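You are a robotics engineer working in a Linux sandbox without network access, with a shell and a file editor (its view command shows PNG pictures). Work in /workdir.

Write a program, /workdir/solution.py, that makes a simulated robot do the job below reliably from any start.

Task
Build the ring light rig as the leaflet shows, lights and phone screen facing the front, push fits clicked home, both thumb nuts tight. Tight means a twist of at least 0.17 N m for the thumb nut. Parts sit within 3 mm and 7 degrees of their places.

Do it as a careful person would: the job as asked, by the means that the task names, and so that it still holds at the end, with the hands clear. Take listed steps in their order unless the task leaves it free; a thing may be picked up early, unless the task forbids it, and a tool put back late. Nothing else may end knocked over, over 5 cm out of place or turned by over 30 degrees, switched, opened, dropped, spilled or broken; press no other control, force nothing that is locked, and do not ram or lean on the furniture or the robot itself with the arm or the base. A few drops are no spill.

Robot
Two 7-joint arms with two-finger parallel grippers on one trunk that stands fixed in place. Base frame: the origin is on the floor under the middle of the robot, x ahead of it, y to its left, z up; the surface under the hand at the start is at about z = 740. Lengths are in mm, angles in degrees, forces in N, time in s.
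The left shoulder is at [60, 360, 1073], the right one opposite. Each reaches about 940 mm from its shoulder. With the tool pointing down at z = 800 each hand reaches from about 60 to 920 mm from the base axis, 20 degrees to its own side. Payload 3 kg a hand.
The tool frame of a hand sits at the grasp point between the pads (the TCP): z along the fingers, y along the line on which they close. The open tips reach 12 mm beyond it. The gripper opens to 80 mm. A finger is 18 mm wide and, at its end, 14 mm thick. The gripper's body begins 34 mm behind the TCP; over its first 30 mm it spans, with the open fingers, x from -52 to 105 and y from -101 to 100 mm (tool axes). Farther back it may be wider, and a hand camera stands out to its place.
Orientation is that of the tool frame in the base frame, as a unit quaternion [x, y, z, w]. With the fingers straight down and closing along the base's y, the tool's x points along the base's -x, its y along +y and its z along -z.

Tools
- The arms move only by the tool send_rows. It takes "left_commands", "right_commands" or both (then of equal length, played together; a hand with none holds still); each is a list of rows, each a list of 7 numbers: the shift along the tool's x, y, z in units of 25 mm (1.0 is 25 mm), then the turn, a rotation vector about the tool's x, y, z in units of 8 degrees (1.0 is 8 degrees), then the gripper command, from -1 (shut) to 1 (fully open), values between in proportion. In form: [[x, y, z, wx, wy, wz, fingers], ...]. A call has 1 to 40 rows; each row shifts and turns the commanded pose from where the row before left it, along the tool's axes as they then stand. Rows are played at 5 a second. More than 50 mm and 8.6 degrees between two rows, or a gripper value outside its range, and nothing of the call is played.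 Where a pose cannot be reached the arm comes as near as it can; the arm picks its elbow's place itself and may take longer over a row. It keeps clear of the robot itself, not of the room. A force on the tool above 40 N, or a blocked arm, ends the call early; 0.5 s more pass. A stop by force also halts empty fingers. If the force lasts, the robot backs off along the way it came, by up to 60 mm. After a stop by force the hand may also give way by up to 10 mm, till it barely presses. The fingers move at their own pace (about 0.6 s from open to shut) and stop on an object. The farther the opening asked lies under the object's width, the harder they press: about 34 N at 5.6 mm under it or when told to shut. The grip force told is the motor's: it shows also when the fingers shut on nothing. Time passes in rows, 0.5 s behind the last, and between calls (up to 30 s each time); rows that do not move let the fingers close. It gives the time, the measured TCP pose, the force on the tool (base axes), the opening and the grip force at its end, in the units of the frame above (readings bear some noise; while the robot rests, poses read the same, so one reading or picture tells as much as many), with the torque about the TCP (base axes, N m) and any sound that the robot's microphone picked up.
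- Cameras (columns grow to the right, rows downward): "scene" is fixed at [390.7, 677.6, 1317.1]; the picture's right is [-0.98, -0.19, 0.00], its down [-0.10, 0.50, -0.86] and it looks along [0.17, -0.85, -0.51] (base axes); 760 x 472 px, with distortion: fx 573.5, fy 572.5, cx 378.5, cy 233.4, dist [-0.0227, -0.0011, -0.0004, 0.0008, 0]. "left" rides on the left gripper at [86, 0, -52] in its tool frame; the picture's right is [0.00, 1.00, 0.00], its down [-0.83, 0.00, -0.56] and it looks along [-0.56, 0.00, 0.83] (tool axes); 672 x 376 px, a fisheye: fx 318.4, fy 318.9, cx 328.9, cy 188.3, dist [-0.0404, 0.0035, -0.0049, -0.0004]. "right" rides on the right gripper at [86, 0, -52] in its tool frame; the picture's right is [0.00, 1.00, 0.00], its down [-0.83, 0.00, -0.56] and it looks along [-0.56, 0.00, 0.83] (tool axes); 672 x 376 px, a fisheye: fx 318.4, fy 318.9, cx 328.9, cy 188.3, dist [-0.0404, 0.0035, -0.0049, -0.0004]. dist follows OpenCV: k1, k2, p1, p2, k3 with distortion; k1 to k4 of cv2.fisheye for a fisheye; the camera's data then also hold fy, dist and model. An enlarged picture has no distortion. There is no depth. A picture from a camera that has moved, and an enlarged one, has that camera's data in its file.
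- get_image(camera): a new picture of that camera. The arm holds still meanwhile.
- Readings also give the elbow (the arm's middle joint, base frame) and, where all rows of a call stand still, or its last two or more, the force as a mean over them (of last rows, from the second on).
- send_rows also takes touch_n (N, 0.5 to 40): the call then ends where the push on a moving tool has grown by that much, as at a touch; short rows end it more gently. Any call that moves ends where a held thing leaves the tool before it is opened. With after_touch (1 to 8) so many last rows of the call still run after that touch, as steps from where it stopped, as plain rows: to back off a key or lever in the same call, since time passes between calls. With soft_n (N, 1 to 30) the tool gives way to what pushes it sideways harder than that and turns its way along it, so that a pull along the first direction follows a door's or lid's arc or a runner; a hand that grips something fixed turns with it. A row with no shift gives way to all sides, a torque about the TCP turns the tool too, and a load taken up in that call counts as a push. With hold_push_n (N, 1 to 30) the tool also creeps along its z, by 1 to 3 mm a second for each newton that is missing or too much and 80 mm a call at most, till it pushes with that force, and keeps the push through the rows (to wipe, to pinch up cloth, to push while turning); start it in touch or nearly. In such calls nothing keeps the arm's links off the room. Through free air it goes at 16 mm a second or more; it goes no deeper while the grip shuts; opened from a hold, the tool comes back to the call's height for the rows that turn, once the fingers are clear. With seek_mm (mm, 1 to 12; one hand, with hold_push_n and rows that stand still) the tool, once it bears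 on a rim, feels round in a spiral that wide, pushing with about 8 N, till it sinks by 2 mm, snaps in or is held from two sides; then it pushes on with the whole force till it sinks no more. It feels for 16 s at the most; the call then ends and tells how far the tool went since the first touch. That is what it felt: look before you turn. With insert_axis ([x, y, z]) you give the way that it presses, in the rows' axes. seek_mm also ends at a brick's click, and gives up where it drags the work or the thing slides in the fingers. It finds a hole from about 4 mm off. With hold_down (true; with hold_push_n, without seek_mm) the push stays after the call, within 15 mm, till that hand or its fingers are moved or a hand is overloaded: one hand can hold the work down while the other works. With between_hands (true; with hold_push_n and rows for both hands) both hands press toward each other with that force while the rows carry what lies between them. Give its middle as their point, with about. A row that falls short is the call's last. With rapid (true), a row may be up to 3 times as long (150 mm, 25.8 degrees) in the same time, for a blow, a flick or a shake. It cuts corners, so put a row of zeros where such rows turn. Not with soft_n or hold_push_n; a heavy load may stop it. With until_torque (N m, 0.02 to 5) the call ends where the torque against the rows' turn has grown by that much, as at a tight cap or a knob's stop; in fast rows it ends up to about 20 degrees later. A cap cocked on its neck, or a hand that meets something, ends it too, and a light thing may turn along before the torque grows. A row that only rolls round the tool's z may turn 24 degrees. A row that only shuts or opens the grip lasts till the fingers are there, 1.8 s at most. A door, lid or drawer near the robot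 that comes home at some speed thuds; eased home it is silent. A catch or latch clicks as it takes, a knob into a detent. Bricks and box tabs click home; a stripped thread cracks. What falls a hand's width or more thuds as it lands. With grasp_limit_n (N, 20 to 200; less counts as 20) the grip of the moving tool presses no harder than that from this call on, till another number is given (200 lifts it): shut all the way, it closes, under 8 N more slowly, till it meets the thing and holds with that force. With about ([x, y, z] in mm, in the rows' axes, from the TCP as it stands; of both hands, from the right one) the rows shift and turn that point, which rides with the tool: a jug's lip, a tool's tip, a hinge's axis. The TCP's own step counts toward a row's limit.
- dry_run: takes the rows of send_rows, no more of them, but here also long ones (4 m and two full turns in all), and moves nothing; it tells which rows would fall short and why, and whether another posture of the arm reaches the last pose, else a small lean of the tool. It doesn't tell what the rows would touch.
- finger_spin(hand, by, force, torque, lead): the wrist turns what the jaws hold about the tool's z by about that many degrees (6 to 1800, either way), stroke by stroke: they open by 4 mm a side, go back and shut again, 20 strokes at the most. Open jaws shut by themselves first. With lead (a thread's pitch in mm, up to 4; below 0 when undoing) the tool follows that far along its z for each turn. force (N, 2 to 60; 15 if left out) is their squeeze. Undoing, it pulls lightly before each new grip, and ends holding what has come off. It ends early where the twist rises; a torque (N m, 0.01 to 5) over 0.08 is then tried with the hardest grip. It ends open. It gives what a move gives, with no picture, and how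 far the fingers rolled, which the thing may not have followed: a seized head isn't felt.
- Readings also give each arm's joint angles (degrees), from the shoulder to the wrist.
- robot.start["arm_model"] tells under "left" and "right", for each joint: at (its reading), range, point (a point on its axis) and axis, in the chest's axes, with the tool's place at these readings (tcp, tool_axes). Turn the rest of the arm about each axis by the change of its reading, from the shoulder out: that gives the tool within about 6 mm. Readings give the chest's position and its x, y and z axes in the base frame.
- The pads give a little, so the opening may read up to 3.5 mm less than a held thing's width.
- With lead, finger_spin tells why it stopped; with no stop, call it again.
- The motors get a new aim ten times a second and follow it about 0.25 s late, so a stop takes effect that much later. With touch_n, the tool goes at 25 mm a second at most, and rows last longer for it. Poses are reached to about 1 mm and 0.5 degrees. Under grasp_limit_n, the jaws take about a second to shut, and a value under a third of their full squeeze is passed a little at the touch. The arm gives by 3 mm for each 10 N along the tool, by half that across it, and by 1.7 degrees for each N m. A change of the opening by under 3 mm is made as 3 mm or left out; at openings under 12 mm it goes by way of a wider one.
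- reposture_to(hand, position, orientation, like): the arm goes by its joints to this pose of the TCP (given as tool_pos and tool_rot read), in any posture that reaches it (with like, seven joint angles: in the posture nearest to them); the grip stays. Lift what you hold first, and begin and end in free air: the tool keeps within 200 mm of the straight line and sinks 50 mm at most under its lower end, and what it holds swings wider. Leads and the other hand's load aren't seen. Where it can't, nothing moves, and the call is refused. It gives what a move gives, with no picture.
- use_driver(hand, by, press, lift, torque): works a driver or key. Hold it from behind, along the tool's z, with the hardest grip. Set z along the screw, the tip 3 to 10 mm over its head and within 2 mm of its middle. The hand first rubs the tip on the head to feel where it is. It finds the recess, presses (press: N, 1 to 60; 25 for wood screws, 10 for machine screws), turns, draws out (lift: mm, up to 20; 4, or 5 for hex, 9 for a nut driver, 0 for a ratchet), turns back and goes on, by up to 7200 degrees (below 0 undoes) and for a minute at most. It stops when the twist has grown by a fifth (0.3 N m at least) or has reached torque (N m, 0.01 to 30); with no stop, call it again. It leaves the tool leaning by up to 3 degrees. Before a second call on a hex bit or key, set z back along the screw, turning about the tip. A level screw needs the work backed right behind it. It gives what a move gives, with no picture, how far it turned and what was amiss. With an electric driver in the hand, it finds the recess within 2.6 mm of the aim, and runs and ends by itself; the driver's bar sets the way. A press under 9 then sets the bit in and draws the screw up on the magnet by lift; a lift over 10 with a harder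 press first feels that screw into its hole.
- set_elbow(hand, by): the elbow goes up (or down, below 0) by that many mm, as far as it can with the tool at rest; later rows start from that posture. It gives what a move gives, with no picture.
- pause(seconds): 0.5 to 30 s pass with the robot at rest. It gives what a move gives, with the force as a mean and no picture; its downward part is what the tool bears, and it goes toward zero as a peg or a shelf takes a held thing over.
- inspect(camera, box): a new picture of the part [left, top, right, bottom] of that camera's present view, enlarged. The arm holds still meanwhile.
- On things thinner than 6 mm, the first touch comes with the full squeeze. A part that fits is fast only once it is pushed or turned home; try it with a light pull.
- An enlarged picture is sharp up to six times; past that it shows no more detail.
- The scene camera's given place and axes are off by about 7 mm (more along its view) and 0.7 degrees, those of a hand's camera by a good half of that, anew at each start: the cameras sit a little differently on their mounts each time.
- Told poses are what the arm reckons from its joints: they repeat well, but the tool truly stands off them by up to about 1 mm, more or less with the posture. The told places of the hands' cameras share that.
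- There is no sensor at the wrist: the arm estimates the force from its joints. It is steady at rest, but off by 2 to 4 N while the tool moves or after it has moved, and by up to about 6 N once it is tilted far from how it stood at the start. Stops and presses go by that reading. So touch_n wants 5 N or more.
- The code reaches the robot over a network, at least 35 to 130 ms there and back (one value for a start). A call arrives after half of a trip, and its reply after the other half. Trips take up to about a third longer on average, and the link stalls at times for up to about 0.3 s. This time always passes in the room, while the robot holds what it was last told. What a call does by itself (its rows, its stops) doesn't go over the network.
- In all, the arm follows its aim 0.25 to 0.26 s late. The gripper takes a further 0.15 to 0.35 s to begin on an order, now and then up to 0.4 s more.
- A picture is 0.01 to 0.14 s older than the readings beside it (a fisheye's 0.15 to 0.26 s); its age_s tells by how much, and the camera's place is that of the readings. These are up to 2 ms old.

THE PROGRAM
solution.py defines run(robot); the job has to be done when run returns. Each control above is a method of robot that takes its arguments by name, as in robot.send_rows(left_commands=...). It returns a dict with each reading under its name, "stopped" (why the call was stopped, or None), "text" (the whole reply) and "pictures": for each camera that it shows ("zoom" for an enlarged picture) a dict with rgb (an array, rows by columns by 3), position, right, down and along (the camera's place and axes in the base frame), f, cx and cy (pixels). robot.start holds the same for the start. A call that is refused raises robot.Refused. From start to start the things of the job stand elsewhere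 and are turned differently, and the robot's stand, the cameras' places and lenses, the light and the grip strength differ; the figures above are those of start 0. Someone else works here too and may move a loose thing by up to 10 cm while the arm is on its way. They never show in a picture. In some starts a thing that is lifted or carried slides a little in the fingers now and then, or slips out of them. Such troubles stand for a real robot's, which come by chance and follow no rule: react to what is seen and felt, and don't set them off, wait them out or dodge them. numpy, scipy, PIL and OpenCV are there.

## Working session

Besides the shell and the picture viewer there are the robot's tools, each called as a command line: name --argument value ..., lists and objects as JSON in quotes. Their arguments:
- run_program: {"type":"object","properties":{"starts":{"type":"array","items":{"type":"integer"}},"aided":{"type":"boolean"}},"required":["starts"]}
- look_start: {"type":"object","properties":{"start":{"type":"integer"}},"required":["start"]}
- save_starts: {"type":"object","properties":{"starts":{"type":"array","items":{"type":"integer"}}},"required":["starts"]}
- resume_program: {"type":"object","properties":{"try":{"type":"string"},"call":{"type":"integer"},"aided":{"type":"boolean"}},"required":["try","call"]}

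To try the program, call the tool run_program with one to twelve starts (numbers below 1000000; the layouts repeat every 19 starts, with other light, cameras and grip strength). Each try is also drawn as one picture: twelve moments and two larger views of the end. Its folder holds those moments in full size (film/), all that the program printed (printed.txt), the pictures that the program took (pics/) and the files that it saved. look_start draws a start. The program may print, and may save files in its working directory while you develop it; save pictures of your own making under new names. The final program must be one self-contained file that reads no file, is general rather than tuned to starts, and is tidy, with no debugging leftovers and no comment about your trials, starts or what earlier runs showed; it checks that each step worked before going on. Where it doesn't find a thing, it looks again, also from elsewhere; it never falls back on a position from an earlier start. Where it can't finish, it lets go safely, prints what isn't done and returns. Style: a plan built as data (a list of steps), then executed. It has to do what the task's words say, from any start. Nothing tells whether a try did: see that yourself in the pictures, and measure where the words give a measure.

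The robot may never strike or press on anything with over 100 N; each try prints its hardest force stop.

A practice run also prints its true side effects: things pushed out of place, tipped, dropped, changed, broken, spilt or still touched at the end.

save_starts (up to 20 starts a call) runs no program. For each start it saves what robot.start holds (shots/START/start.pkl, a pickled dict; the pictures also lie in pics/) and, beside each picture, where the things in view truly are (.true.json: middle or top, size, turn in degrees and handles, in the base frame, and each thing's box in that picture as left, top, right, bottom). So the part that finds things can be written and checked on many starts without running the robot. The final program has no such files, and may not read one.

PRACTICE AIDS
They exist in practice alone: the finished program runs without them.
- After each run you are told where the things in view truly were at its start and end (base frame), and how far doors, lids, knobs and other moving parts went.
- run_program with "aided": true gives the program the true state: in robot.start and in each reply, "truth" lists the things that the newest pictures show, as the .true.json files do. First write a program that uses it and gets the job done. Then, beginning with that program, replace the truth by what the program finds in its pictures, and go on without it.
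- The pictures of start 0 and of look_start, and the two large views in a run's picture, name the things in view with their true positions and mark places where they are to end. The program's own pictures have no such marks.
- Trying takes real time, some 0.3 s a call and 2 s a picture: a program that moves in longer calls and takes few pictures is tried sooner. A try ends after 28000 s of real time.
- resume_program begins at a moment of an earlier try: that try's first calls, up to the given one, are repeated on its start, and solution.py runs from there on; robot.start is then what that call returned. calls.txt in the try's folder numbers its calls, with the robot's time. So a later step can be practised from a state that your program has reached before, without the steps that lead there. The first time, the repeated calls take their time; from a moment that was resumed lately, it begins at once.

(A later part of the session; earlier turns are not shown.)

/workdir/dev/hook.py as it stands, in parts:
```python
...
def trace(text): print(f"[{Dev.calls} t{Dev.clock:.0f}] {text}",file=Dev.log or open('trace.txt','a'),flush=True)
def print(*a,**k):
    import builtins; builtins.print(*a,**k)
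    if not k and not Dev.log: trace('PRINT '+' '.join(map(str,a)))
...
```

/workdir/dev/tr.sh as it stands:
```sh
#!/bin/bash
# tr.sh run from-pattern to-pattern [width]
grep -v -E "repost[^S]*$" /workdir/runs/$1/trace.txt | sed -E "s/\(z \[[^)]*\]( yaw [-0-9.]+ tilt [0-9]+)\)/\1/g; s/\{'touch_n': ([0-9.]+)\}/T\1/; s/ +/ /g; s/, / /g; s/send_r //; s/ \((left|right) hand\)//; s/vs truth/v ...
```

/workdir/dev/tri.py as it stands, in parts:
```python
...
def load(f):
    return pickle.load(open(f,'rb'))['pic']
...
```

View /tmp/a.png

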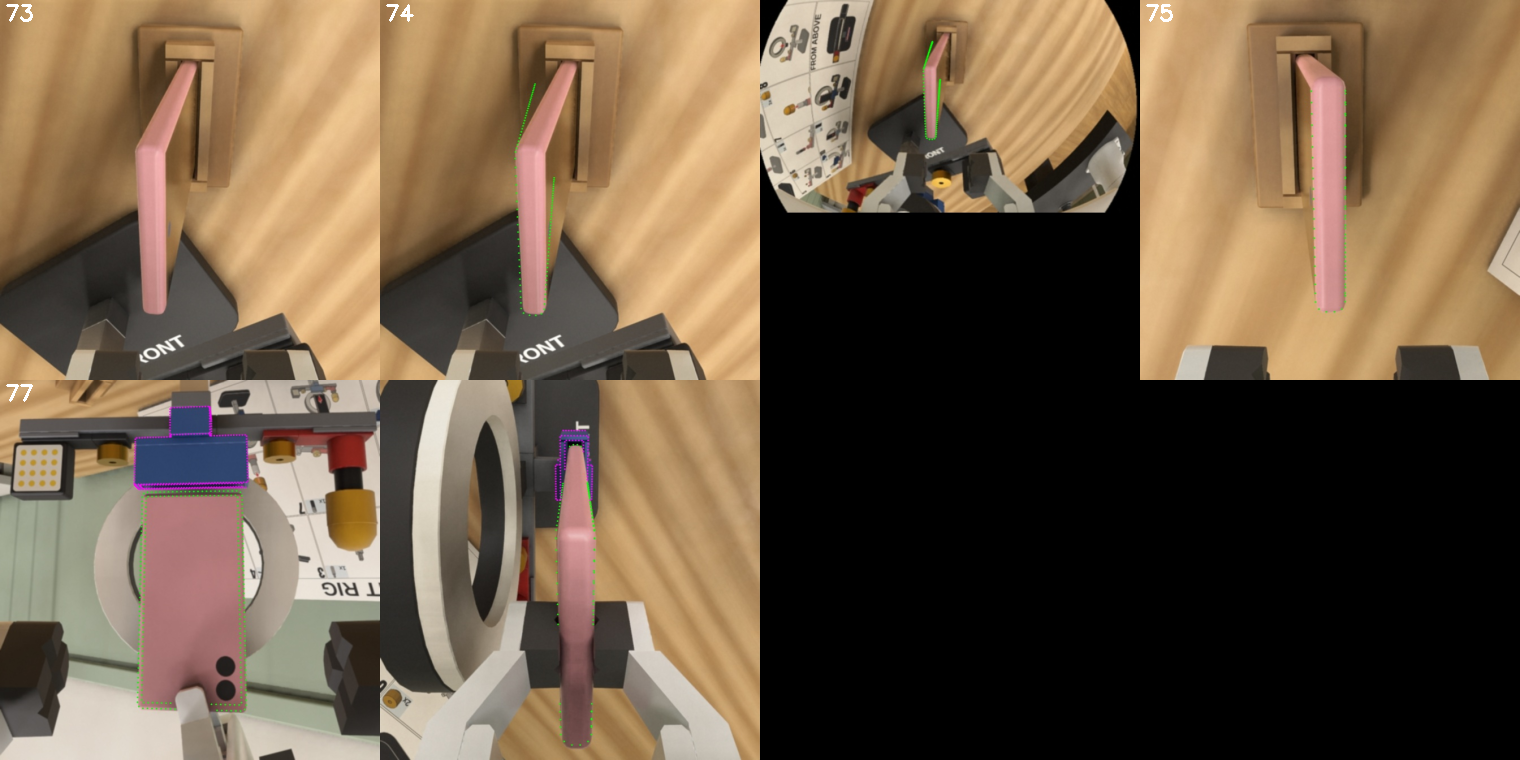

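```bash
cd /workdir && cat > /tmp/tt.py <<'EOF'
import sys,glob,pickle
run,name=sys.argv[1:3]; last=None
for f in sorted(glob.glob(f'/workdir/runs/{run}/look*.pkl')):
    d=pickle.load(open(f,'rb')); t=[(t['centre'],t['yaw'],t['tilt']) for t in d['truth'] if t['name']==name]
    if t!=last: print(f[-7:-4],d['state']['calls'],t); last=t
EOF
python3 /tmp/tt.py 029_start21 "pink phone" | head; dev/tr.sh 029_start21 "step 4" "step 5" 190 | sed -n '12,34p'
```

```text
001 18 [([718.0, -420.0, 823.0], -66.0, 0)]
015 143 [([718.0, -419.0, 823.0], -66.0, 0)]
018 161 [([718.0, -420.0, 823.0], -66.0, 0)]
019 169 [([717.0, -419.0, 823.0], -66.0, 0)]
020 182 [([718.0, -420.0, 823.0], -66.0, 0)]
026 231 [([720.0, -420.0, 823.0], -66.0, 1)]
034 304 [([721.0, -419.0, 823.0], -66.0, 2)]
039 408 [([725.0, -418.0, 823.0], -68.0, 5)]
058 650 [([724.0, -418.0, 823.0], -68.0, 5)]
076 797 [([674.0, -213.0, 1017.0], 55.0, 0)]
[132] cross bar off [ 0.6 -0. 41. -0.2 -1.1 0. ]
[133] r 1 T8.0 -> [734.1 -219.0 902.8] F[0.4 -2.2 2.3] M[-0.03 -0.08 0.01] w35.8/30
[135] r 35 T8.0 -> [733.6 -218.1 890.0] F[-1.0 -0.1 1.0] M[0.02 -0.12 0.09] w35.8/30 STOP row 13: touch
[135] lowered [-0.7 -0.4 24.1 -0. -0.4 0.1]
[136] r 22 T14 -> [733.6 -218.1 889.6] F[-1.5 -0.6 0.5] M[0.21 -0.09 0.18] w35.8/30 STOP row 9: touch
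[136] pushed [-0.7 -0.2 23.5 0.2 -0.1 0.2]
[137] r 1 -> [734.5 -217.9 889.4] F[-0.5 -0.4 1.2] M[0.22 -0.22 0.14] w47.8/0
[138] r 5 -> [738.9 -204.5 947.4] F[0.8 -0.7 -1.5] M[0.31 -0.05 -0.13] w47.8/0
[143] #15 fit [0.24 0.6 ] [0.24 0.64]: cross bar [ 701.1 -240.1 891.9] vs [-0.9 -0.1 0.9] yaw -106.0 tilt 7; column [ 725. -247.3 823.6] vs [-0. 0.7 1.6] yaw -106.0 tilt 0
[143] #16 fit [0.56 0.61] [0.56 0.63]: cross bar [ 702.2 -239.4 891.4] vs [0.2 0.6 0.4] yaw -106.0 tilt 7; column [ 724.6 -247.3 823.2] vs [-0.4 0.7 1.2] yaw -106.0 tilt 0
[143] cross bar sits [ 0.4 0. 25.1 1.5 -6.9 0.5]
[143] PRINT cross bar: the cross bar sits askew
[143] route right 0.3 grasp [28. 0. 7.] [ 0. 0. -1.] w36
[145] r 1 -> [719.3 -265.4 956.6] F[0.1 2.1 1.9] M[-0.14 -0.21 -0.11] w51.8/0
[147] #17 locate: cross bar [ 701.6 -239.1 891.4] vs [-0.4 0.9 0.4] yaw -106.0 tilt 7
[148] r 4 T8.0 -> [716.4 -272.5 886.0] F[-0.1 0.3 2.2] M[0.05 -0.1 -0.03] w51.8/0
[149] r 1 -> [717.3 -273.0 886.2] F[2.4 -0.6 1.7] M[0.06 -0.13 0.02] w35.8/29
[150] r 4 -> [716.4 -274.1 925.9] F[1.2 -1.8 -2.6] M[0.17 0.0 -0.08] w35.8/30
[161] #18 fit [0.55 0.63] [0.54 0.61]: cross bar [ 702.1 -241.3 929.9] vs [-0.9 0.7 -0.1] yaw -106.0 tilt 0; column [ 724.6 -247.3 822.5] vs [-0.4 0.7 0.5] yaw -106.0 tilt 0
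[161] cross bar off [ 0.5 0.8 63.9 -0.2 -0.1 -0.1]
[162] r 3 T8.0 -> [717.9 -274.0 898.3] F[0.2 -2.3 2.6] M[-0.11 -0.01 0.0] w35.8/30
[164] r 1 T8.0 -> [717.3 -273.2 897.3] F[0.5 -2.7 3.7] M[-0.11 0.04 0.04] w35.8/30
[169] #19 fit [0.57 0.67] [0.57 0.61]: cross bar [ 701.5 -240.1 905.4] vs [-0.5 -0.1 0.4] yaw -106.0 tilt 2; column [ 724.7 -247.6 822.3] vs [-0.3 0.4 0.3] yaw -106.0 tilt 0
```

```bash
cd /workdir && dev/tr.sh 029_start21 "598. foam windshield sits" "ring light sits" 190 | cut -c1-190 | head -64
```

```text
[598] foam windshield sits [ 0.3 -0.3 1.6 -0.3 -0.1 0. ]
[600] l 1 -> [763.7 -127.4 1009.7] F[0.6 1.2 0.5] M[-0.34 -0.04 -0.05] w0.0/24
[602] l 4 T8.0 -> [764.0 -127.2 979.3] F[0.0 -0.7 1.8] M[0.01 -0.16 0.1] w0.0/24
[603] l 20 T8.0 -> [765.6 -125.6 968.8] F[1.7 1.4 4.0] M[-0.04 0.12 0.08] w0.0/23 HEARD snap STOP row 12: touch
[604] l 6 -> [762.2 -129.0 1008.8] F[1.4 -1.6 0.9] M[-0.07 -0.04 0.01] w0.0/24
[605] l 1 -> [762.1 -129.1 1008.8] F[1.4 -1.6 0.9] M[-0.06 -0.03 0.01] w60.0/0
[610] #54 fit [0.52 0.45] [0.57 0.46]: foam windshield [ 768.1 -131.5 935.6] vs [ 0.1 0.5 -0.4] yaw 135.0 tilt 0; microphone [ 768.1 -131.2 900.9] vs [ 0.1 0.8 -3.1] yaw 127.0 tilt 0
[610] foam windshield sits [ 0.3 -0.2 2.2 -0.6 1. 0. ]
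[610] PRINT foam windshield: the foam windshield has not clicked home
[614] #55 fit [0.52 0.46] [0.58 0.44]: foam windshield [ 768. -131.6 935.7] vs [ 0. 0.4 -0.3] yaw 135.0 tilt 0; microphone [ 768.1 -131.3 900.9] vs [ 0.1 0.7 -3.1] yaw 127.0 tilt 0
[614] foam windshield sits [ 0.2 -0.3 2.2 -0.7 1.1 -0. ]
[616] l 1 -> [764.4 -127.5 1011.7] F[0.4 1.4 1.0] M[-0.23 -0.02 -0.03] w0.0/23
[617] l 4 T8.0 -> [764.3 -127.7 982.3] F[1.4 0.1 0.4] M[-0.19 0.02 0.03] w0.0/23
[618] l 21 T8.0 -> [766.0 -126.4 970.1] F[2.8 5.0 4.0] M[-0.28 0.11 -0.12] w0.0/23 STOP row 13: touch
[619] l 24 T16 -> [769.0 -120.4 961.3] F[1.9 2.2 4.1] M[-0.06 0.16 0.01] w0.0/23 STOP row 20: touch
[620] l 32 T23 -> [771.2 -116.0 954.9] F[-2.3 1.0 7.6] M[-0.24 -0.08 0.09] w0.0/24 STOP row 28: touch
[621] l 39 T31 -> [774.3 -114.9 954.0] F[-2.1 -1.7 10.6] M[-0.2 -0.02 -0.03] w0.0/24 STOP row 30: touch
[622] l 40 T36 -> [781.3 -105.2 949.9] F[1.3 3.8 11.0] M[-0.49 0.08 -0.13] w10.0/0 STOP row 36: the force on the tool passed its limit at 42 N (the readings are from after the stop)
[623] l 9 -> [761.7 -131.3 1003.6] F[-0.4 0.4 1.1] M[-0.12 -0.08 -0.05] w0.0/0
[624] l 1 -> [761.9 -130.8 1003.5] F[0.6 0.8 1.8] M[-0.09 -0.11 0.01] w59.8/0
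[629] #56 fit [0.53 0.46] [0.6 0.42]: foam windshield [ 774.7 -131.4 935.7] vs [ 0.7 0.6 -0.3] yaw 130.0 tilt 0; microphone [ 774.8 -131.3 901. ] vs [ 0.8 0.7 -3. ] yaw 122.0 tilt 0
[629] foam windshield sits [ 0.3 -0.1 2.1 -0. 0.5 0. ]
[629] PRINT foam windshield: the foam windshield has not clicked home
[633] #57 fit [0.55 0.46] [0.61 0.46]: foam windshield [ 774.8 -131.5 935.7] vs [ 0.8 0.5 -0.3] yaw 130.0 tilt 0; microphone [ 775. -131.2 901. ] vs [ 1. 0.8 -3. ] yaw 122.0 tilt 0
[633] foam windshield sits [ 0.5 -0.3 2.1 -0.2 0.8 0. ]
[635] l 1 -> [771.3 -126.8 1012.0] F[2.3 -1.6 0.1] M[-0.01 -0.01 0.03] w0.0/23
[637] l 4 T8.0 -> [771.4 -127.3 980.8] F[-0.1 -0.2 2.6] M[0.02 -0.04 0.16] w0.0/23
[638] l 20 T8.0 -> [773.6 -124.7 969.5] F[0.3 1.3 1.6] M[-0.11 -0.15 0.02] w0.0/24 STOP row 12: touch
[639] l 24 T16 -> [777.4 -119.7 962.3] F[0.7 1.6 3.5] M[-0.21 0.03 -0.05] w0.0/23 STOP row 17: touch
[640] l 32 T23 -> [779.7 -114.5 954.4] F[-1.8 0.7 7.0] M[-0.05 0.03 0.12] w0.0/23 STOP row 30: touch
[641] l 40 T31 -> [781.1 -111.8 951.4] F[-1.7 0.1 12.3] M[-0.21 0.23 -0.03] w0.0/24 STOP row 34: touch
[642] l 40 T36 -> [786.3 -105.5 932.6] F[-2.0 12.9 35.8] M[-0.19 0.11 0.02] w0.0/24
[643] l 5 T36 -> [787.3 -105.2 928.8] F[-3.1 12.6 36.6] M[-0.31 0.15 0.08] w0.0/24
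[644] l 11 -> [768.8 -133.3 985.0] F[2.6 -0.8 1.2] M[-0.05 0.08 -0.08] w0.0/23
[645] l 1 -> [768.8 -133.4 985.8] F[0.3 -1.4 1.2] M[0.03 -0.15 0.03] w59.8/0
[650] #58 fit [0.21 0.13] [0.2 0.18]: foam windshield [ 775.7 -132. 941.1] vs [-15.3 15. 5.1] yaw 114.0 tilt 0; microphone [ 778.5 -133.5 907.3] vs [-12.5 13.5 3.3] yaw 106.0 tilt 0
[650] #59 fit [0.23 0.13] [0.22 0.16]: foam windshield [ 776. -132.4 941.1] vs [-15. 14.6 5.1] yaw 114.0 tilt 0; microphone [ 778.5 -133.2 907.3] vs [-12.5 13.8 3.3] yaw 106.0 tilt 0
[650] foam windshield sits [ 0.5 -2.4 1.3 0.6 -2.7 -0. ]
[650] ===== step 11 ring light (cpu 273)
[650] route right 4.6 grasp [ 0. -3. 172.] [ 0. 1. -0.] w26
[653] r 1 -> [681.4 -590.4 825.0] F[2.4 -0.9 -0.3] M[0.19 0.14 0.01] w41.8/0
[655] #60 locate: ring light [ 602.9 -591.3 752. ] vs [-0.1 0.7 0. ] yaw -88.0 tilt 90
[656] r 4 T8.0 -> [681.6 -588.7 755.8] F[1.7 -0.7 0.0] M[0.04 0.17 0.12] w41.8/0
[657] r 1 -> [681.5 -588.7 755.7] F[2.2 -0.5 0.3] M[0.05 0.01 0.04] w25.5/30
[658] r 5 -> [681.8 -588.8 794.8] F[1.4 -1.2 -0.4] M[0.13 -0.11 -0.05] w25.5/30
[668] #61 fit [0.68 0.18] [0.69 0.19]: ring light [ 726.2 -247.7 1007.3] vs [-0.8 1.3 0.3] yaw -112.0 tilt 0; column [ 730.9 -246.2 822.5] vs [14.9 -0.2 0.5] yaw -125.0 tilt 0
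[670] PRINT ring light: the column cannot be made out
[677] #62 fit [0.69 0.44] [0.73 0.5 ]: ring light [ 715.4 -248. 1007.1] vs [-0.6 1. 1.1] yaw -125.0 tilt 0; column [ 715. -246.7 822.3] vs [-1. -0.7 0.3] yaw -125.0 tilt 0
[677] ring light off [-0.8 1.7 52.3 -0.1 -1.4 -0.1]
[678] r 4 T8.0 -> [708.6 -248.4 1061.3] F[4.2 0.3 -3.4] M[0.64 -0.2 0.01] w25.5/30
[680] r 1 T8.0 -> [709.0 -249.8 1061.0] F[3.8 0.0 -3.5] M[0.57 -0.08 0.0] w25.5/30
[685] #63 fit [0.68 0.43] [0.71 0.52]: ring light [ 713.1 -249.3 982.5] vs [-0.9 0.7 0.5] yaw -125.0 tilt 1; column [ 715. -246.3 822.3] vs [-1. -0.3 0.3] yaw -125.0 tilt 0
[685] ring light off [-0.3 1.2 27.7 0.3 0.2 0.1]
[686] r 1 T8.0 -> [708.7 -248.5 1057.6] F[4.3 -1.8 -2.5] M[0.68 -0.02 0.07] w25.5/30
[688] r 1 T8.0 -> [709.3 -249.8 1057.2] F[3.8 -2.1 -2.8] M[0.56 0.01 0.1] w25.5/30
[693] #64 fit [0.7 0.43] [0.71 0.51]: ring light [ 712.9 -248.9 978.4] vs [-1.1 1.1 0.4] yaw -125.0 tilt 2; column [ 714.7 -248. 822.3] vs [-1.3 -2. 0.3] yaw -125.0 tilt 0
[693] ring light off [-1.9 -0.6 23.7 -0.2 0.5 0.2]
[694] r 1 T8.0 -> [708.7 -250.1 1058.5] F[4.5 -2.4 -4.1] M[0.53 -0.19 0.08] w25.5/30
[696] r 1 T8.0 -> [708.8 -250.1 1056.9] F[3.7 -2.8 -3.8] M[0.58 -0.13 0.24] w25.5/30
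[701] #65 fit [0.7 0.43] [0.7 0.51]: ring light [ 712.7 -250. 978.5] vs [-1.3 1. 0.5] yaw -126.0 tilt 1; column [ 714.8 -247.8 822.4] vs [-1.2 -1.8 0.4] yaw -125.0 tilt 0
[701] ring light off [-0.2 0.5 23.7 0.2 0.2 -0.4]
[702] r 1 T8.0 -> [709.5 -250.0 1057.8] F[4.2 -3.0 -3.4] M[0.62 -0.07 0.34] w25.5/30
[704] r 27 T8.0 -> [709.8 -249.9 1055.6] F[3.4 -2.3 -2.2] M[0.54 -0.16 0.26] w25.5/30 STOP row 6: touch
[704] on the rim [ 0. 0.6 22.2 0.1 -0.2 -0. ]
```

```bash
cd /workdir && cat > dev/st.py <<'EOF'
"""st.py RUNPREFIX: per part the heights after pushing and as measured"""
import sys,glob,re,collections
out=collections.defaultdict(list)
for run in sorted(glob.glob(f'/workdir/runs/{sys.argv[1]}*')):
    for l in open(run+'/trace.txt'):
        m=re.search(r'===== step \d+ (.*?) \(',l)
        if m: part=m[1]; out[part].append('|'+run.split('start')[1]+':')
        m=re.search(r'(pushed|sits|on the rim) \[(.*?)\]',l)
        if m: out[part].append(m[1][0]+m[2].split()[2].rstrip('.'))
        if 'HEARD snap' in l: out[part].append('*'+(re.search(r"touch_n': (\d+)",l) or [0,''])[1])
        if 'HEARD pop' in l: out[part].append('POP')
        if 'PRINT' in l and 'built' not in l: out[part].append('!')
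for k,v in out.items():
    if any(not x.startswith('|') for x in v): print(k,' '.join(v))
EOF
python3 dev/st.py 029 | cut -c1-700
```

```text
column |17: *23 p0.1 s0.6 |18: *16 p-0.2 s0.3 |19: *23 p0.4 s0.1 |20: *16 p0.4 s0.2 |21: *23 p0.1 s0.2 |22: *16 p0.3 s0.4 |24: *23 p0.7 s0.6 |26: *16 p0.2 s0.3 |28: *23 p-0.3 s0.5 |30: *23 p0.4 s0.3 |31: *23 p0.2 s0.6 |6: *16 p0.2 s0.4
cross bar |17: o31.3 p0 s-0.3 |18: p-0.4 s-0.4 |19: o31.7 p0.5 s-0.8 |20: p0 s-0.8 |21: p23.5 s25.1 ! o30.5 p30.1 ! o35 p5.1 s-0.6 |22: p-4.6 s-0.6 |24: p0.2 s-0.5 |26: p-0.4 s-0.4 |28: p0.1 s-0.8 |30: o31.2 p0.2 s-0.6 |31: p0.2 s-0.4 |6: p-0.1 s-0.4
microphone holder |17: p-5.5 s-0.1 |18: p-2.1 s-0.1 |19: p-6.1 s-0.1 |20: p-5.5 s-0.2 |21: p-6.2 s-0.4 |22: p-0.3 s1.9 ! p-1.5 s1.8 ! p-2.6 s0.1 |24: p-5.7 s-0.1 |26: ! p-3 s-0.7 |28: p-6.2 s-0.4 |30: p-1.9 s-0.6 |31: p-2.5 s-0.6 |6: p-2.3 s-0.1
fill light |17: p-5.4 s0.3 |18: p9.4 s-0.2 |19: p9.2 s-0 |20: p-5.2 s-0 |21: p-6.6 s0.2 |22: p-5.5 s0.1 |24: p8.8 s-0.2 |26: p11 s-0.1 |28: p10.1 s-0.3 |30: p-4.2 s-0.1 |31: p-5.5 s0.3 |6: p-5.3 s0.1
first thumb nut |17: p-1.4 s6 s0 |18: p1.8 s6 s-0 |19: p2.7 s6.1 s0.1 |20: p2.6 s6 s0.1 |21: p2.1 s6 s0 |22: p-0.2 s6.1 s0.1 |24: ! p3.4 s6.2 s0.3 |26: p1.9 s6 s0 |28: ! p3.5 s6 s-0 |30: p0.9 s6 s0.1 |31: p1.7 s6.1 s0 |6: p5 s6.1 s0.1
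second thumb nut |17: p3.9 s6 s-0 |18: p4.2 s6.2 s0.2 |19: ! p4.9 s6.4 s0.3 |20: p5.2 s6.1 s0 |21: p2 s6.2 s0.2 |22: p5 s6.2 s0.1 |24: o10.2 p2.5 s6.3 s0.3 |26: p5.3 s6.4 s0.4 |28: p3.5 s6.3 s0.3 |30: p5.4 s6 s0 |31: p3.8 s6 s-0 |6: p3.5 s6.3 s0.3
microphone |17: ! ! ! ! ! ! |18: ! ! ! ! ! ! |19: *23 p-13.9 s3.1 s0.4 |20: *31 p-23.9 s0.6 |21: p-21.8 s2 *16 s0.6 |22: *23 p-10.8 s0.9 |24: *31 p-24.6 s0.5 |26: *23 p-12.8 s0.3 |28: *31 p-27.9 s0.6 |30: *31 p-17.7 s0.4 |31: *31 p-28.6 s0.6 |6: *23 p-11.9 s0.5
foam windshield |19: p23.8 s1.4 *8 s0.6 |20: p24.9 s1.6 *8 s2.4 ! s2.4 s0.8 |21: p24 s1.6 *8 s2.2 ! s2.2 s2.1 ! s2.1 s1.3 |22: p24 s1.7 *8 s0.2 |24: ! p24.2 s1.4 *8 s0.4 |26: p23.3 s15.7 ! p23.1 s1.4 *8 s0.4 |28: p23.6 s1.9 *8 s0.5 |30: p23.6 s12.8 ! ! ! ! ! ! ! |31: p24.5 s0.9 *8 s0.4 |6: p23.7 s1.1 *8 s-0.2
ring light |19: *8 p0.3 s-0.3 |20: ! ! o19.8 *16 p0.2 s-0.1 |21: ! o22.2 *16 p0.2 s-0.1 |22: o20.5 *16 p1 s0.4 |24: o19.7 *16 p0.6 s-0.3 |26: *16 p0.3 s-0.3 |28: *16 p0.3 s-0.3 |31: *16 p0.6 s-0.5 |6: *16 p0.5 s0.1
phone cradle |19: p4.7 s1.7 s1.2 * s-0.1 |20: p4.7 s1.8 s1.3 * s0 |21: p4.7 s1.4 s1.3 * s-0 |22: p4.5 s1.5 s1.1 * s0 |24: p4 s1.1 s1.3 * s-0 |26: p4.2 s1.3 s1.2 * s-0 |28: p4.4 s1.6 ! s1.6 ! s1.6 ! s1.6 ! s1.6 ! |31: p3.3 s2 s1.2 * s-0.1 |6: p4.2 s1.4 s1.3 * s-0
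phone |19: p28.2 p0.4 s0.3 |20: p1.4 s0.4 |21: p1.6 s1.9 |22: p0.8 s0.5 |24: p1.7 s-0.1 |26: p0.5 s-0.7 |28: p0.4 s0.3 ! |31: p0.8 s0.4 |6: p1.7 s-0.3
```

```bash
cd /workdir && dev/tr.sh 029_start28 "step 9" "step 10" 170 | tail -14; dev/tr.sh 029_start19 "step 9" "step 10" 190 | tail -22;  dev/tr.sh 029_start22 "step 5" "step 6" 190 | grep -B9 askew | tail -22
```

```text
[463] l 1 T8.0 -> [816.0 -14.7 960.5] F[-1.1 1.3 -0.4] M[0.05 -0.1 0.08] w21.1/32
[465] l 1 T8.0 -> [815.6 -13.1 960.7] F[-1.0 0.9 -0.9] M[0.02 -0.19 0.03] w21.1/32
[467] l 29 T8.0 -> [818.4 -12.5 927.9] F[0.4 2.7 2.0] M[0.17 -0.22 -0.03] w21.1/32 STOP row 27: touch
[467] lowered [-0.6 1.6 -4.3 0.4 -0.2 -0. ]
[468] l 24 T16 -> [819.3 -9.4 922.5] F[-0.6 1.0 2.4] M[-0.09 -0.06 -0.08] w21.4/32 STOP row 21: touch
[468] lowered [-2.1 1.6 -9.8 1.2 -1.5 -0. ]
[469] l 31 T23 -> [820.0 -9.2 920.5] F[-0.6 0.6 2.9] M[-0.11 0.02 -0.04] w21.4/32 STOP row 22: touch
[469] lowered [ -2.4 2.8 -11.7 1.9 -1.7 0. ]
[470] l 39 T31 -> [820.3 -8.6 904.2] F[-4.4 3.3 5.7] M[-0.01 0.09 -0.05] w21.4/32 HEARD snap STOP row 39: touch
[470] pushed [ -1.3 3.7 -27.9 2.8 -2.6 -0. ]
[471] l 1 -> [819.8 -8.6 904.3] F[-1.2 0.7 -0.6] M[0.33 -0.2 0.14] w33.3/0
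[472] l 5 -> [782.8 14.9 942.2] F[-0.3 0.0 -0.6] M[0.33 -0.16 -0.01] w33.3/0
[477] #38 fit [0.63 0.47] [0.66 0.44]: microphone [822.5 -11.8 904.1] vs [0.5 1.2 0.1] yaw 150.0 tilt 0; microphone holder [809.5 -33.6 878. ] vs [-0.5 1.4 -0. ] yaw -120
[477] microphone sits [ 0.1 0.3 0.6 0.4 0. -0. ]
[477] r 30 T8.0 -> [730.4 -113.0 911.5] F[1.0 3.6 0.7] M[-0.43 -0.03 0.08] w21.1/28 STOP row 27: touch
[477] lowered [-1.4 -1.7 -6.3 -0.5 0.3 0. ]
[478] r 24 T16 -> [731.3 -110.6 905.9] F[-0.9 1.7 0.9] M[-0.58 0.15 0.18] w21.4/28 STOP row 16: touch
[478] lowered [ -2.6 -2.5 -12. 0.4 -0.5 0. ]
[479] r 32 T23 -> [731.9 -110.1 904.0] F[-1.3 2.0 3.5] M[-0.8 0.28 0.12] w21.8/28 HEARD snap STOP row 16: touch
[479] lowered [ -3. -2.4 -13.9 0.7 -0.9 0. ]
[479] pushed [ -3. -2.4 -13.9 0.7 -0.9 0. ]
[480] r 1 -> [731.7 -110.1 904.1] F[-0.6 1.4 -1.4] M[-0.28 -0.08 0.0] w33.6/0
[481] r 6 -> [701.4 -58.7 903.8] F[-1.4 0.5 -2.0] M[-0.46 -0.17 0.22] w33.6/0
[486] #38 fit [0.62 0.48] [0.71 0.5 ]: microphone [ 731.8 -113.8 904.4] vs [-1.2 1.2 0.4] yaw 120.0 tilt 0; microphone holder [ 719.8 -137.6 876. ] vs [-0.2 -1.6 -2. ] yaw -121.0 tilt 0
[486] microphone sits [ 0.2 -2.2 3.1 0.5 0.5 -0. ]
[489] r 1 -> [732.4 -113.3 994.0] F[-0.5 -1.7 0.0] M[0.16 -0.17 0.05] w0.0/22
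[491] r 4 T8.0 -> [732.3 -113.4 963.2] F[-0.4 -1.1 -0.5] M[0.0 -0.05 0.07] w0.0/22
[492] r 20 T8.0 -> [732.8 -111.7 946.4] F[0.1 0.9 2.0] M[-0.02 0.07 0.08] w0.0/22 STOP row 16: touch
[493] r 25 T16 -> [733.2 -111.4 946.4] F[1.0 1.4 2.6] M[0.09 0.01 0.26] w0.0/22 STOP row 14: touch
[494] r 32 T23 -> [733.6 -111.1 946.1] F[0.6 -0.1 4.2] M[0.03 -0.14 0.23] w0.0/22 STOP row 19: touch
[495] r 39 T31 -> [735.4 -109.7 946.0] F[0.2 -1.2 6.2] M[0.09 -0.04 0.07] w0.0/22 STOP row 23: touch
[496] r 40 T36 -> [739.2 -103.8 941.4] F[-0.2 -0.3 3.0] M[0.03 -0.15 0.18] w0.0/21 STOP row 27: the force on the tool passed its limit at 41 N (the readings are from after the stop)
[497] r 7 -> [732.2 -115.4 994.6] F[-0.3 -0.9 -1.4] M[0.08 -0.33 0.12] w0.0/0
[498] r 1 -> [732.0 -114.9 994.5] F[-0.4 -0.9 -1.4] M[0.08 -0.32 0.11] w60.2/0
[503] #39 fit [0.73 0.52] [0.75 0.49]: microphone [ 731.8 -114.6 903.9] vs [-0.2 0.4 -0.1] yaw 120.0 tilt 0; microphone holder [ 718.6 -136.2 878.1] vs [-0.4 -0.2 0.1] yaw -121.0 tilt 0
[503] microphone sits [ 1. 0.7 0.4 0.7 -1.3 0. ]
[155] microphone holder off [ 0.3 -0.3 25. 0.3 -0.5 -0.4]
[156] r 1 T8.0 -> [762.9 -111.1 904.1] F[1.2 -0.1 2.2] M[-0.01 0.04 0.04] w27.7/43
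[158] r 25 T8.0 -> [763.2 -110.6 882.4] F[0.7 -0.7 0.2] M[0.01 0.02 0.03] w27.7/43 STOP row 22: touch
[158] lowered [-0.3 0.4 -0.3 0.2 -0.4 -0.2]
[158] pushed [-0.3 0.4 -0.3 0.2 -0.4 -0.2]
[159] r 1 -> [763.2 -110.7 882.3] F[0.3 -0.5 -0.9] M[-0.05 -0.09 -0.02] w39.7/0
[160] r 5 -> [763.0 -111.2 941.6] F[0.2 0.1 -2.0] M[0.04 0.05 0.03] w39.7/0
[165] #18 fit [0.56 0.62] [0.57 0.61]: microphone holder [ 754.8 -134.5 873.6] vs [ 0.8 -0.5 -1.4] yaw -107.0 tilt 10; cross bar [ 706. -225.7 865.3] vs [ 1. -0.7 -0.7] yaw -105.0 tilt 3
[165] microphone holder sits [ 0.4 0.6 1.9 9.2 -0.2 -1.8]
[165] PRINT microphone holder: the microphone holder sits askew
--
[191] r 1 T8.0 -> [761.2 -113.1 912.2] F[0.1 -0.4 1.0] M[-0.07 0.01 -0.07] w27.2/43
[193] r 1 T8.0 -> [761.2 -111.4 911.9] F[-0.1 -0.8 1.0] M[-0.02 -0.06 -0.06] w27.2/43
[195] r 25 T8.0 -> [761.6 -111.7 889.2] F[-0.1 -0.7 3.0] M[-0.01 -0.05 -0.05] w27.2/43 STOP row 20: touch
[195] lowered [-0.8 0.1 -1.5 -0.2 0.2 -0. ]
[195] pushed [-0.8 0.1 -1.5 -0.2 0.2 -0. ]
[196] r 1 -> [761.6 -111.8 889.0] F[-0.3 -0.5 1.7] M[0.01 -0.09 -0.05] w39.1/0
[197] r 5 -> [760.8 -112.4 948.3] F[0.2 0.1 -0.9] M[-0.05 -0.02 -0.1] w39.1/0
[202] #22 fit [0.53 0.51] [0.57 0.54]: microphone holder [ 757.7 -134.8 873.5] vs [ 1.7 0.2 -1.5] yaw -103.0 tilt 10; cross bar [ 706.6 -226.6 865. ] vs [ 1.6 -1.6 -1. ] yaw -105.0 tilt 3
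[202] microphone holder sits [-0.8 -0.2 1.8 -8.5 -0.2 1.4]
[202] PRINT microphone holder: the microphone holder sits askew
```

```bash
cd /workdir && dev/tr.sh 029_start30 "step 10" "step 11" 200 | sed -n '3,36p'; dev/tr.sh 029_start26 "step 10" "askew" 200 | tail -14
```

```text
[438] r 1 -> [555.1 -63.6 808.6] F[-2.1 0.6 -0.2] M[0.09 -0.15 0.12] w53.8/0
[440] #35 locate: foam windshield [508.7 -76.6 758.8] vs [-0.3 0.4 0.8] yaw -165.0 tilt 88
[441] r 4 T8.0 -> [508.1 -77.6 759.0] F[-4.1 -0.9 1.3] M[0.22 -0.44 0.16] w53.8/0
[442] r 1 -> [508.1 -77.8 759.0] F[-4.2 -0.9 1.4] M[0.22 -0.45 0.16] w37.8/0
[443] r 1 -> [508.1 -77.7 759.1] F[-4.2 -0.9 1.3] M[0.22 -0.45 0.16] w32.8/1 STOP row 1: the held thing left the tool
[444] r 1 -> [508.1 -77.7 759.1] F[-4.2 -0.9 1.2] M[0.23 -0.44 0.16] w32.8/1
[445] r 4 -> [507.8 -77.5 799.4] F[-2.5 -0.3 -0.7] M[0.02 -0.21 -0.02] w32.8/1
[453] #36 fit [0.72 0.46] [0.73 0.73]: foam windshield [812.6 -90.7 992.6] vs [-0.4 0.3 0.6] yaw -151.0 tilt 2; microphone [812.4 -93.1 904.6] vs [-0.6 -0.1 0.6] yaw 147.0 tilt 0
[453] foam windshield off [-1.8 3. 55.5 1.7 0.4 0. ]
[454] r 3 T8.0 -> [811.6 -94.0 967.4] F[2.5 -2.0 0.5] M[0.08 0.22 0.3] w32.8/1
[459] #37 fit [0.7 0.45] [0.72 0.74]: foam windshield [811.6 -93.3 968.9] vs [-0.4 0.7 -0.1] yaw -151.0 tilt 1; microphone [812.7 -93.2 904. ] vs [-0.3 -0.2 0. ] yaw 147.0 tilt 0
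[459] foam windshield off [-0.3 -0.8 32.4 0.7 0.3 0. ]
[460] r 1 T8.0 -> [813.1 -94.8 963.3] F[2.2 -1.3 -0.3] M[0.25 0.15 0.26] w32.8/1
[462] r 3 T8.0 -> [812.2 -93.1 959.0] F[1.8 -2.1 0.1] M[0.26 0.02 0.34] w32.8/0
[462] pushed [-0.9 -0.3 23.6 -0.1 0. 0. ]
[463] r 1 -> [812.6 -93.4 959.1] F[1.1 -1.0 -1.2] M[0.16 -0.1 0.14] w48.8/0
[464] r 5 -> [776.7 -112.0 1003.3] F[2.0 -1.6 -0.2] M[0.22 0.16 0.22] w48.8/0
[469] #38 fit [0.61 0.47] [0.66 0.72]: foam windshield [811.8 -90.8 948.8] vs [-0.2 0.2 0.8] yaw -150.0 tilt 8; microphone [812.9 -93.1 903.7] vs [-0.1 -0.1 -0.3] yaw 147.0 tilt 0
[469] foam windshield sits [ 0.8 0. 12.8 0. -7.8 0. ]
[469] PRINT foam windshield: the foam windshield sits askew
[469] route right 0.6 grasp [ 0. 0. 22.] [ 0. -0.3 -1. ] w38
[472] r 1 -> [797.7 -66.5 1012.1] F[-2.4 -2.3 0.2] M[0.41 -0.25 0.09] w53.4/0
[474] #39 locate: foam windshield [811.5 -90.7 948.8] vs [-0.5 0.3 0.8] yaw -150.0 tilt 8
[475] r 4 T8.0 -> [811.3 -91.1 947.7] F[-2.1 -0.8 1.7] M[0.33 -0.19 0.08] w53.4/0
[476] r 1 -> [811.2 -91.0 947.7] F[-2.1 -0.8 1.7] M[0.34 -0.19 0.1] w37.4/0
[477] r 1 -> [812.3 -91.4 947.1] F[-2.2 -3.9 0.5] M[0.44 -0.23 0.17] w33.1/1 STOP row 1: the held thing left the tool
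[478] r 1 -> [810.8 -91.0 948.0] F[-1.6 -3.8 0.8] M[0.5 -0.19 0.13] w33.1/1
[479] r 4 -> [811.0 -91.1 987.7] F[-1.1 -1.0 -0.2] M[0.36 -0.19 0.05] w32.8/0
[486] #40 fit [0.29 0.4 ] [0.29 0.14]: foam windshield [819.2 -97.2 989.7] vs [ 5.2 -4.2 52.7] yaw -151.0 tilt 0; microphone [813.1 -92.7 902.3] vs [-0.9 0.3 -1.7] yaw 147.0 tilt 0
[486] #41 fit [0.29 0.4 ] [0.29 0.14]: foam windshield [819.2 -97.2 989.7] vs [ 5.2 -4.2 52.7] yaw -151.0 tilt 0; microphone [813.1 -92.7 902.3] vs [-0.9 0.3 -1.7] yaw 147.0 tilt 0
[488] PRINT foam windshield: the microphone cannot be made out
[492] #42 fit [0.3 0.4] [0.29 0.14]: foam windshield [819. -96.9 989.8] vs [ 5. -3.9 52.8] yaw -151.0 tilt 0; microphone [812.9 -93.6 901.9] vs [-1.1 -0.6 -2.1] yaw 147.0 tilt 0
[492] #43 fit [0.3 0.4] [0.29 0.14]: foam windshield [819. -96.9 989.8] vs [ 5. -3.9 52.8] yaw -151.0 tilt 0; microphone [812.9 -93.6 901.9] vs [-1.1 -0.6 -2.1] yaw 147.0 tilt 0
[494] PRINT foam windshield: the microphone cannot be made out
[485] l 1 -> [480.0 -30.3 759.0] F[-1.8 1.0 2.3] M[0.03 -0.15 -0.03] w34.4/1
[486] l 4 -> [480.6 -30.4 799.6] F[-1.3 0.7 0.1] M[0.22 -0.27 -0.03] w34.4/0
[494] #40 fit [0.62 0.45] [0.66 0.66]: foam windshield [ 694. -107.7 992.6] vs [0. 0.3 0.6] yaw 149.0 tilt 2; microphone [ 692.9 -108.5 904.2] vs [-0.1 0.5 0.2] yaw 88.0 tilt 0
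[494] foam windshield off [-1.2 2.1 55.9 4. -0.9 0. ]
[495] l 3 T8.0 -> [692.2 -109.4 967.4] F[-0.7 1.7 2.0] M[0.04 -0.07 -0.07] w34.4/0
[500] #41 fit [0.6 0.45] [0.64 0.68]: foam windshield [ 693.3 -108.8 968.7] vs [0.3 0.2 0.7] yaw 149.0 tilt 2; microphone [ 692.9 -108.5 904.1] vs [-0.1 0.5 0.1] yaw 88.0 tilt 0
[500] foam windshield off [-0.3 0.5 32. 0.1 0.8 0. ]
[501] l 1 T8.0 -> [691.3 -108.9 963.7] F[-0.5 2.4 1.2] M[-0.05 -0.19 -0.09] w34.4/1
[503] l 4 T8.0 -> [691.9 -109.8 958.6] F[-0.2 0.9 1.8] M[-0.09 -0.16 0.08] w34.4/1
[503] pushed [ 0.4 0.5 23.3 0.1 0. -0. ]
[504] l 1 -> [692.0 -109.8 958.8] F[-0.2 0.7 2.1] M[-0.05 -0.12 0.04] w50.4/0
[505] l 5 -> [658.3 -89.1 1004.2] F[0.2 -0.8 1.5] M[0.25 0.03 0.03] w50.4/0
[510] #42 fit [0.64 0.45] [0.7 0.68]: foam windshield [ 691.7 -112. 951.3] vs [ 0.7 -0. 0.3] yaw 151.0 tilt 12; microphone [ 693.4 -108.4 903.6] vs [ 0.4 0.6 -0.4] yaw 88.0 tilt 0
[510] foam windshield sits [-0.7 -0. 15.7 -0.9 11.9 0. ]
```

```bash
cd /workdir && dev/tr.sh 029_start17 "step 9" "step 10" 200 | sed -n '1,24p' | cut -c1-220; grep -A1 survey runs/029_start17/trace.txt | grep -o "microphon [^;]*;"
```

```text
[405] ===== step 9 microphone (cpu 167)
[405] route right 3.0 grasp [ 0. 6. 54.] [ 0. -1. -0.3] w22
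[410] r 1 -> [771.1 -133.1 824.6] F[-0.4 2.2 1.1] M[-0.58 -0.03 0.25] w38.0/0
[412] #32 locate: microphone [ 735.3 -140.1 750.8] vs [ 0.3 -0.1 -0.2] yaw -170.0 tilt 90
[413] r 4 T8.0 -> [752.4 -137.1 756.2] F[-1.3 0.9 1.6] M[-0.21 -0.23 0.2] w38.0/0
[414] r 1 -> [752.5 -136.9 756.4] F[-1.6 1.1 2.2] M[-0.24 -0.23 0.2] w21.2/38
[415] r 4 -> [752.3 -136.8 796.7] F[-0.4 1.3 0.0] M[-0.03 -0.14 -0.02] w21.2/38
[416] r repost -> [696.2 -25.0 931.8] F[-1.0 0.6 0.3] M[-0.21 0.16 0.04] w0.0/29 dq16 STOP stopped: the held thing left the tool
[416] PRINT microphone: the microphone slipped out of the fingers
[434] #33 survey table [ 350. -755.] mounts [array([-3.3 0.8 -2.6 0.1 0.6 0. ]) array([-1.8 2.3 1.7 0.  0.4 -0. ])]
[434] base [-0.7 -0.1 0. ] ; leaflet [ 2.7 0.4 -0.5] ; ring ligh [ 1.7 -0.2 0. ] ; cross bar [-0.7 -0. -0.5] ; phone [ 0.8 -0.3 0. ] ; microphon [ 0.4 1. -4. ] ; phone cra [ 0. -0.8 -0.2] ; fill ligh 
[434] route left 6.9 grasp [ 0. 0. 15.] [0. 0. 1.] w22
[437] l 1 -> [798.8 531.3 886.0] F[0.5 0.1 0.1] M[-0.16 -0.03 -0.12] w39.6/0
[439] #34 locate: microphone NONE
[440] #35 search: microphone [846.6 635.7 770.8] vs [219.6 678.7 -0.2] yaw 129.0 tilt 90
[440] route left 10.2 grasp [ 0. 0. 36.] [-0.9 -0.5 0. ] w71
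[442] l 1 -> [811.6 636.1 831.1] F[0.7 0.0 -0.7] M[-0.15 0.08 -0.17] w79.6/0
[444] #36 locate: microphone NONE
[445] #37 search: microphone [756.1 691.9 750.8] vs [129.1 734.9 -20.2] yaw 129.0 tilt 90
[445] route left 2.7 grasp [ 0. 6. 58.] [ 0. -0.7 -0.7] w22
[448] l 1 -> [683.8 692.1 806.8] F[2.0 2.9 -3.0] M[-0.16 -0.07 -0.22] w38.4/0
[450] #38 locate: microphone NONE
[451] #39 search: microphone NONE
[451] PRINT microphone: the microphone is no longer where it was
microphon [-1.3  0.2  0. ] ;
microphon [-0.4  0.3 -0.2] ;
microphon [-1.   0.3  0. ] ;
microphon [ 0.4  0.2 -0.2] ;
microphon [ 0.4  1.  -4. ] ;
microphon [171.5 574.1  24.5] ;
microphon [ 0.4  1.  -4. ] ;
microphon [172.6 574.   24.5] ;
microphon [ 0.4  1.  -4. ] ;
microphon [ 194.9 -708.8    4.5] ;
microphon [ 0.4  1.  -4. ] ;
microphon [ 201.3 -714.1    4.5] ;
```

```bash
cd /workdir && python3 -c "
import cv2
im=cv2.imread('runs/029_start17/look033.jpg'); print(im.shape); cv2.imwrite('/tmp/a.png',im)"; sed -n 1,58p src/35_finding.py
```

```text
(1128, 1344, 3)
# ---------------------------------------------------------------------------------------------
# Finding things by their colours
# ---------------------------------------------------------------------------------------------

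# Ranges of brightness, red over green and green over blue, as logarithms of their ratio to the table's.
HUES = {
    "wood": ((-0.62, 0.35), (-0.08, 0.12), (-0.11, 0.15)),
    "black": ((-9, -0.62), (-0.33, 0.08), (-0.48, 0.05)),
    "grey": ((-0.62, 0.25), (-0.32, -0.08), (-0.48, -0.14)),
    "white": ((0.25, 9), (-0.32, -0.08), (-0.48, -0.14)),
    "red": ((-9, 9), (0.33, 9), (-0.6, 0.25)),
    "blue": ((-9, 9), (-9, -0.3), (-9, -0.52)),
    "yellow": ((-9, 9), (-0.25, 0.3), (0.26, 9)),
    "pink": ((-0.6, 9), (-0.03, 0.3), (-0.5, -0.14)),
}
LABELS = ["hidden", "other", *HUES]

# How much a pixel of each hue speaks for a surface of some colour. Hues that are not named speak against it.
EVIDENCE = {
    "black": {"black": 1, "grey": 0.1},
    "grey": {"grey": 1, "black": 0.2, "white": 0},
    "steel": {"grey": 1, "white": 1, "wood": 0, "black": -0.3, "other": 0.2},
    "white": {"white": 1, "grey": 0.2},
    "paper": {"white": 1, "grey": 0.2, "black": 0, "other": 0},
    "print": {"white": 2, "grey": 1.5, "black": 0.3, "other": 0.5, "wood": 0},
    "red": {"red": 1, "pink": 0.3},
    "blue": {"blue": 1, "grey": 0, "black": 0},
    "yellow": {"yellow": 1, "other": 0},
    "pink": {"pink": 1, "other": 0, "red": 0, "white": 0},
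    "wood": {"wood": 0, "other": 0},
}
VOTES = {colour: np.array([{"hidden": 0, "other": -0.3, **votes}.get(label, -1) for label in LABELS])
         for colour, votes in EVIDENCE.items()}

TABLE_SIZE = np.array([705, 1300])


def silhouette(view, shapes):
    mask = np.zeros(view.image.shape[:2], np.uint8)
    for shape, T in shapes:
        for solid in shape.solids:
            corners = apply(inverse(view.camera) @ T, solid.points)
            points = np.vstack([corners, (corners + np.roll(corners, 1, 0)) / 2])
            points = points[points[:, 2] > 5]
            if len(points):
                cv2.fillConvexPoly(mask, cv2.convexHull(view.pixels(points).round().astype(np.int32)), 1)
    return mask


def table_colour(view):
    """The logarithm of the colour that most of the table has in a picture from above."""
    spots = np.mgrid[520:900:10, -700:300:10, TABLE:TABLE + 1].reshape(3, -1).T
    spots = spots[view.covers(view.project(spots)) & in_sight(spots, view.eye, view.balls, [])]
    logs = np.log(view.lookup(view.image, view.project(spots)) + 8)
    warmth = logs[:, 0] - logs[:, 2]
    return np.median(logs[np.abs(warmth - np.percentile(warmth, 70, method="nearest")) < 0.12], 0)
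```

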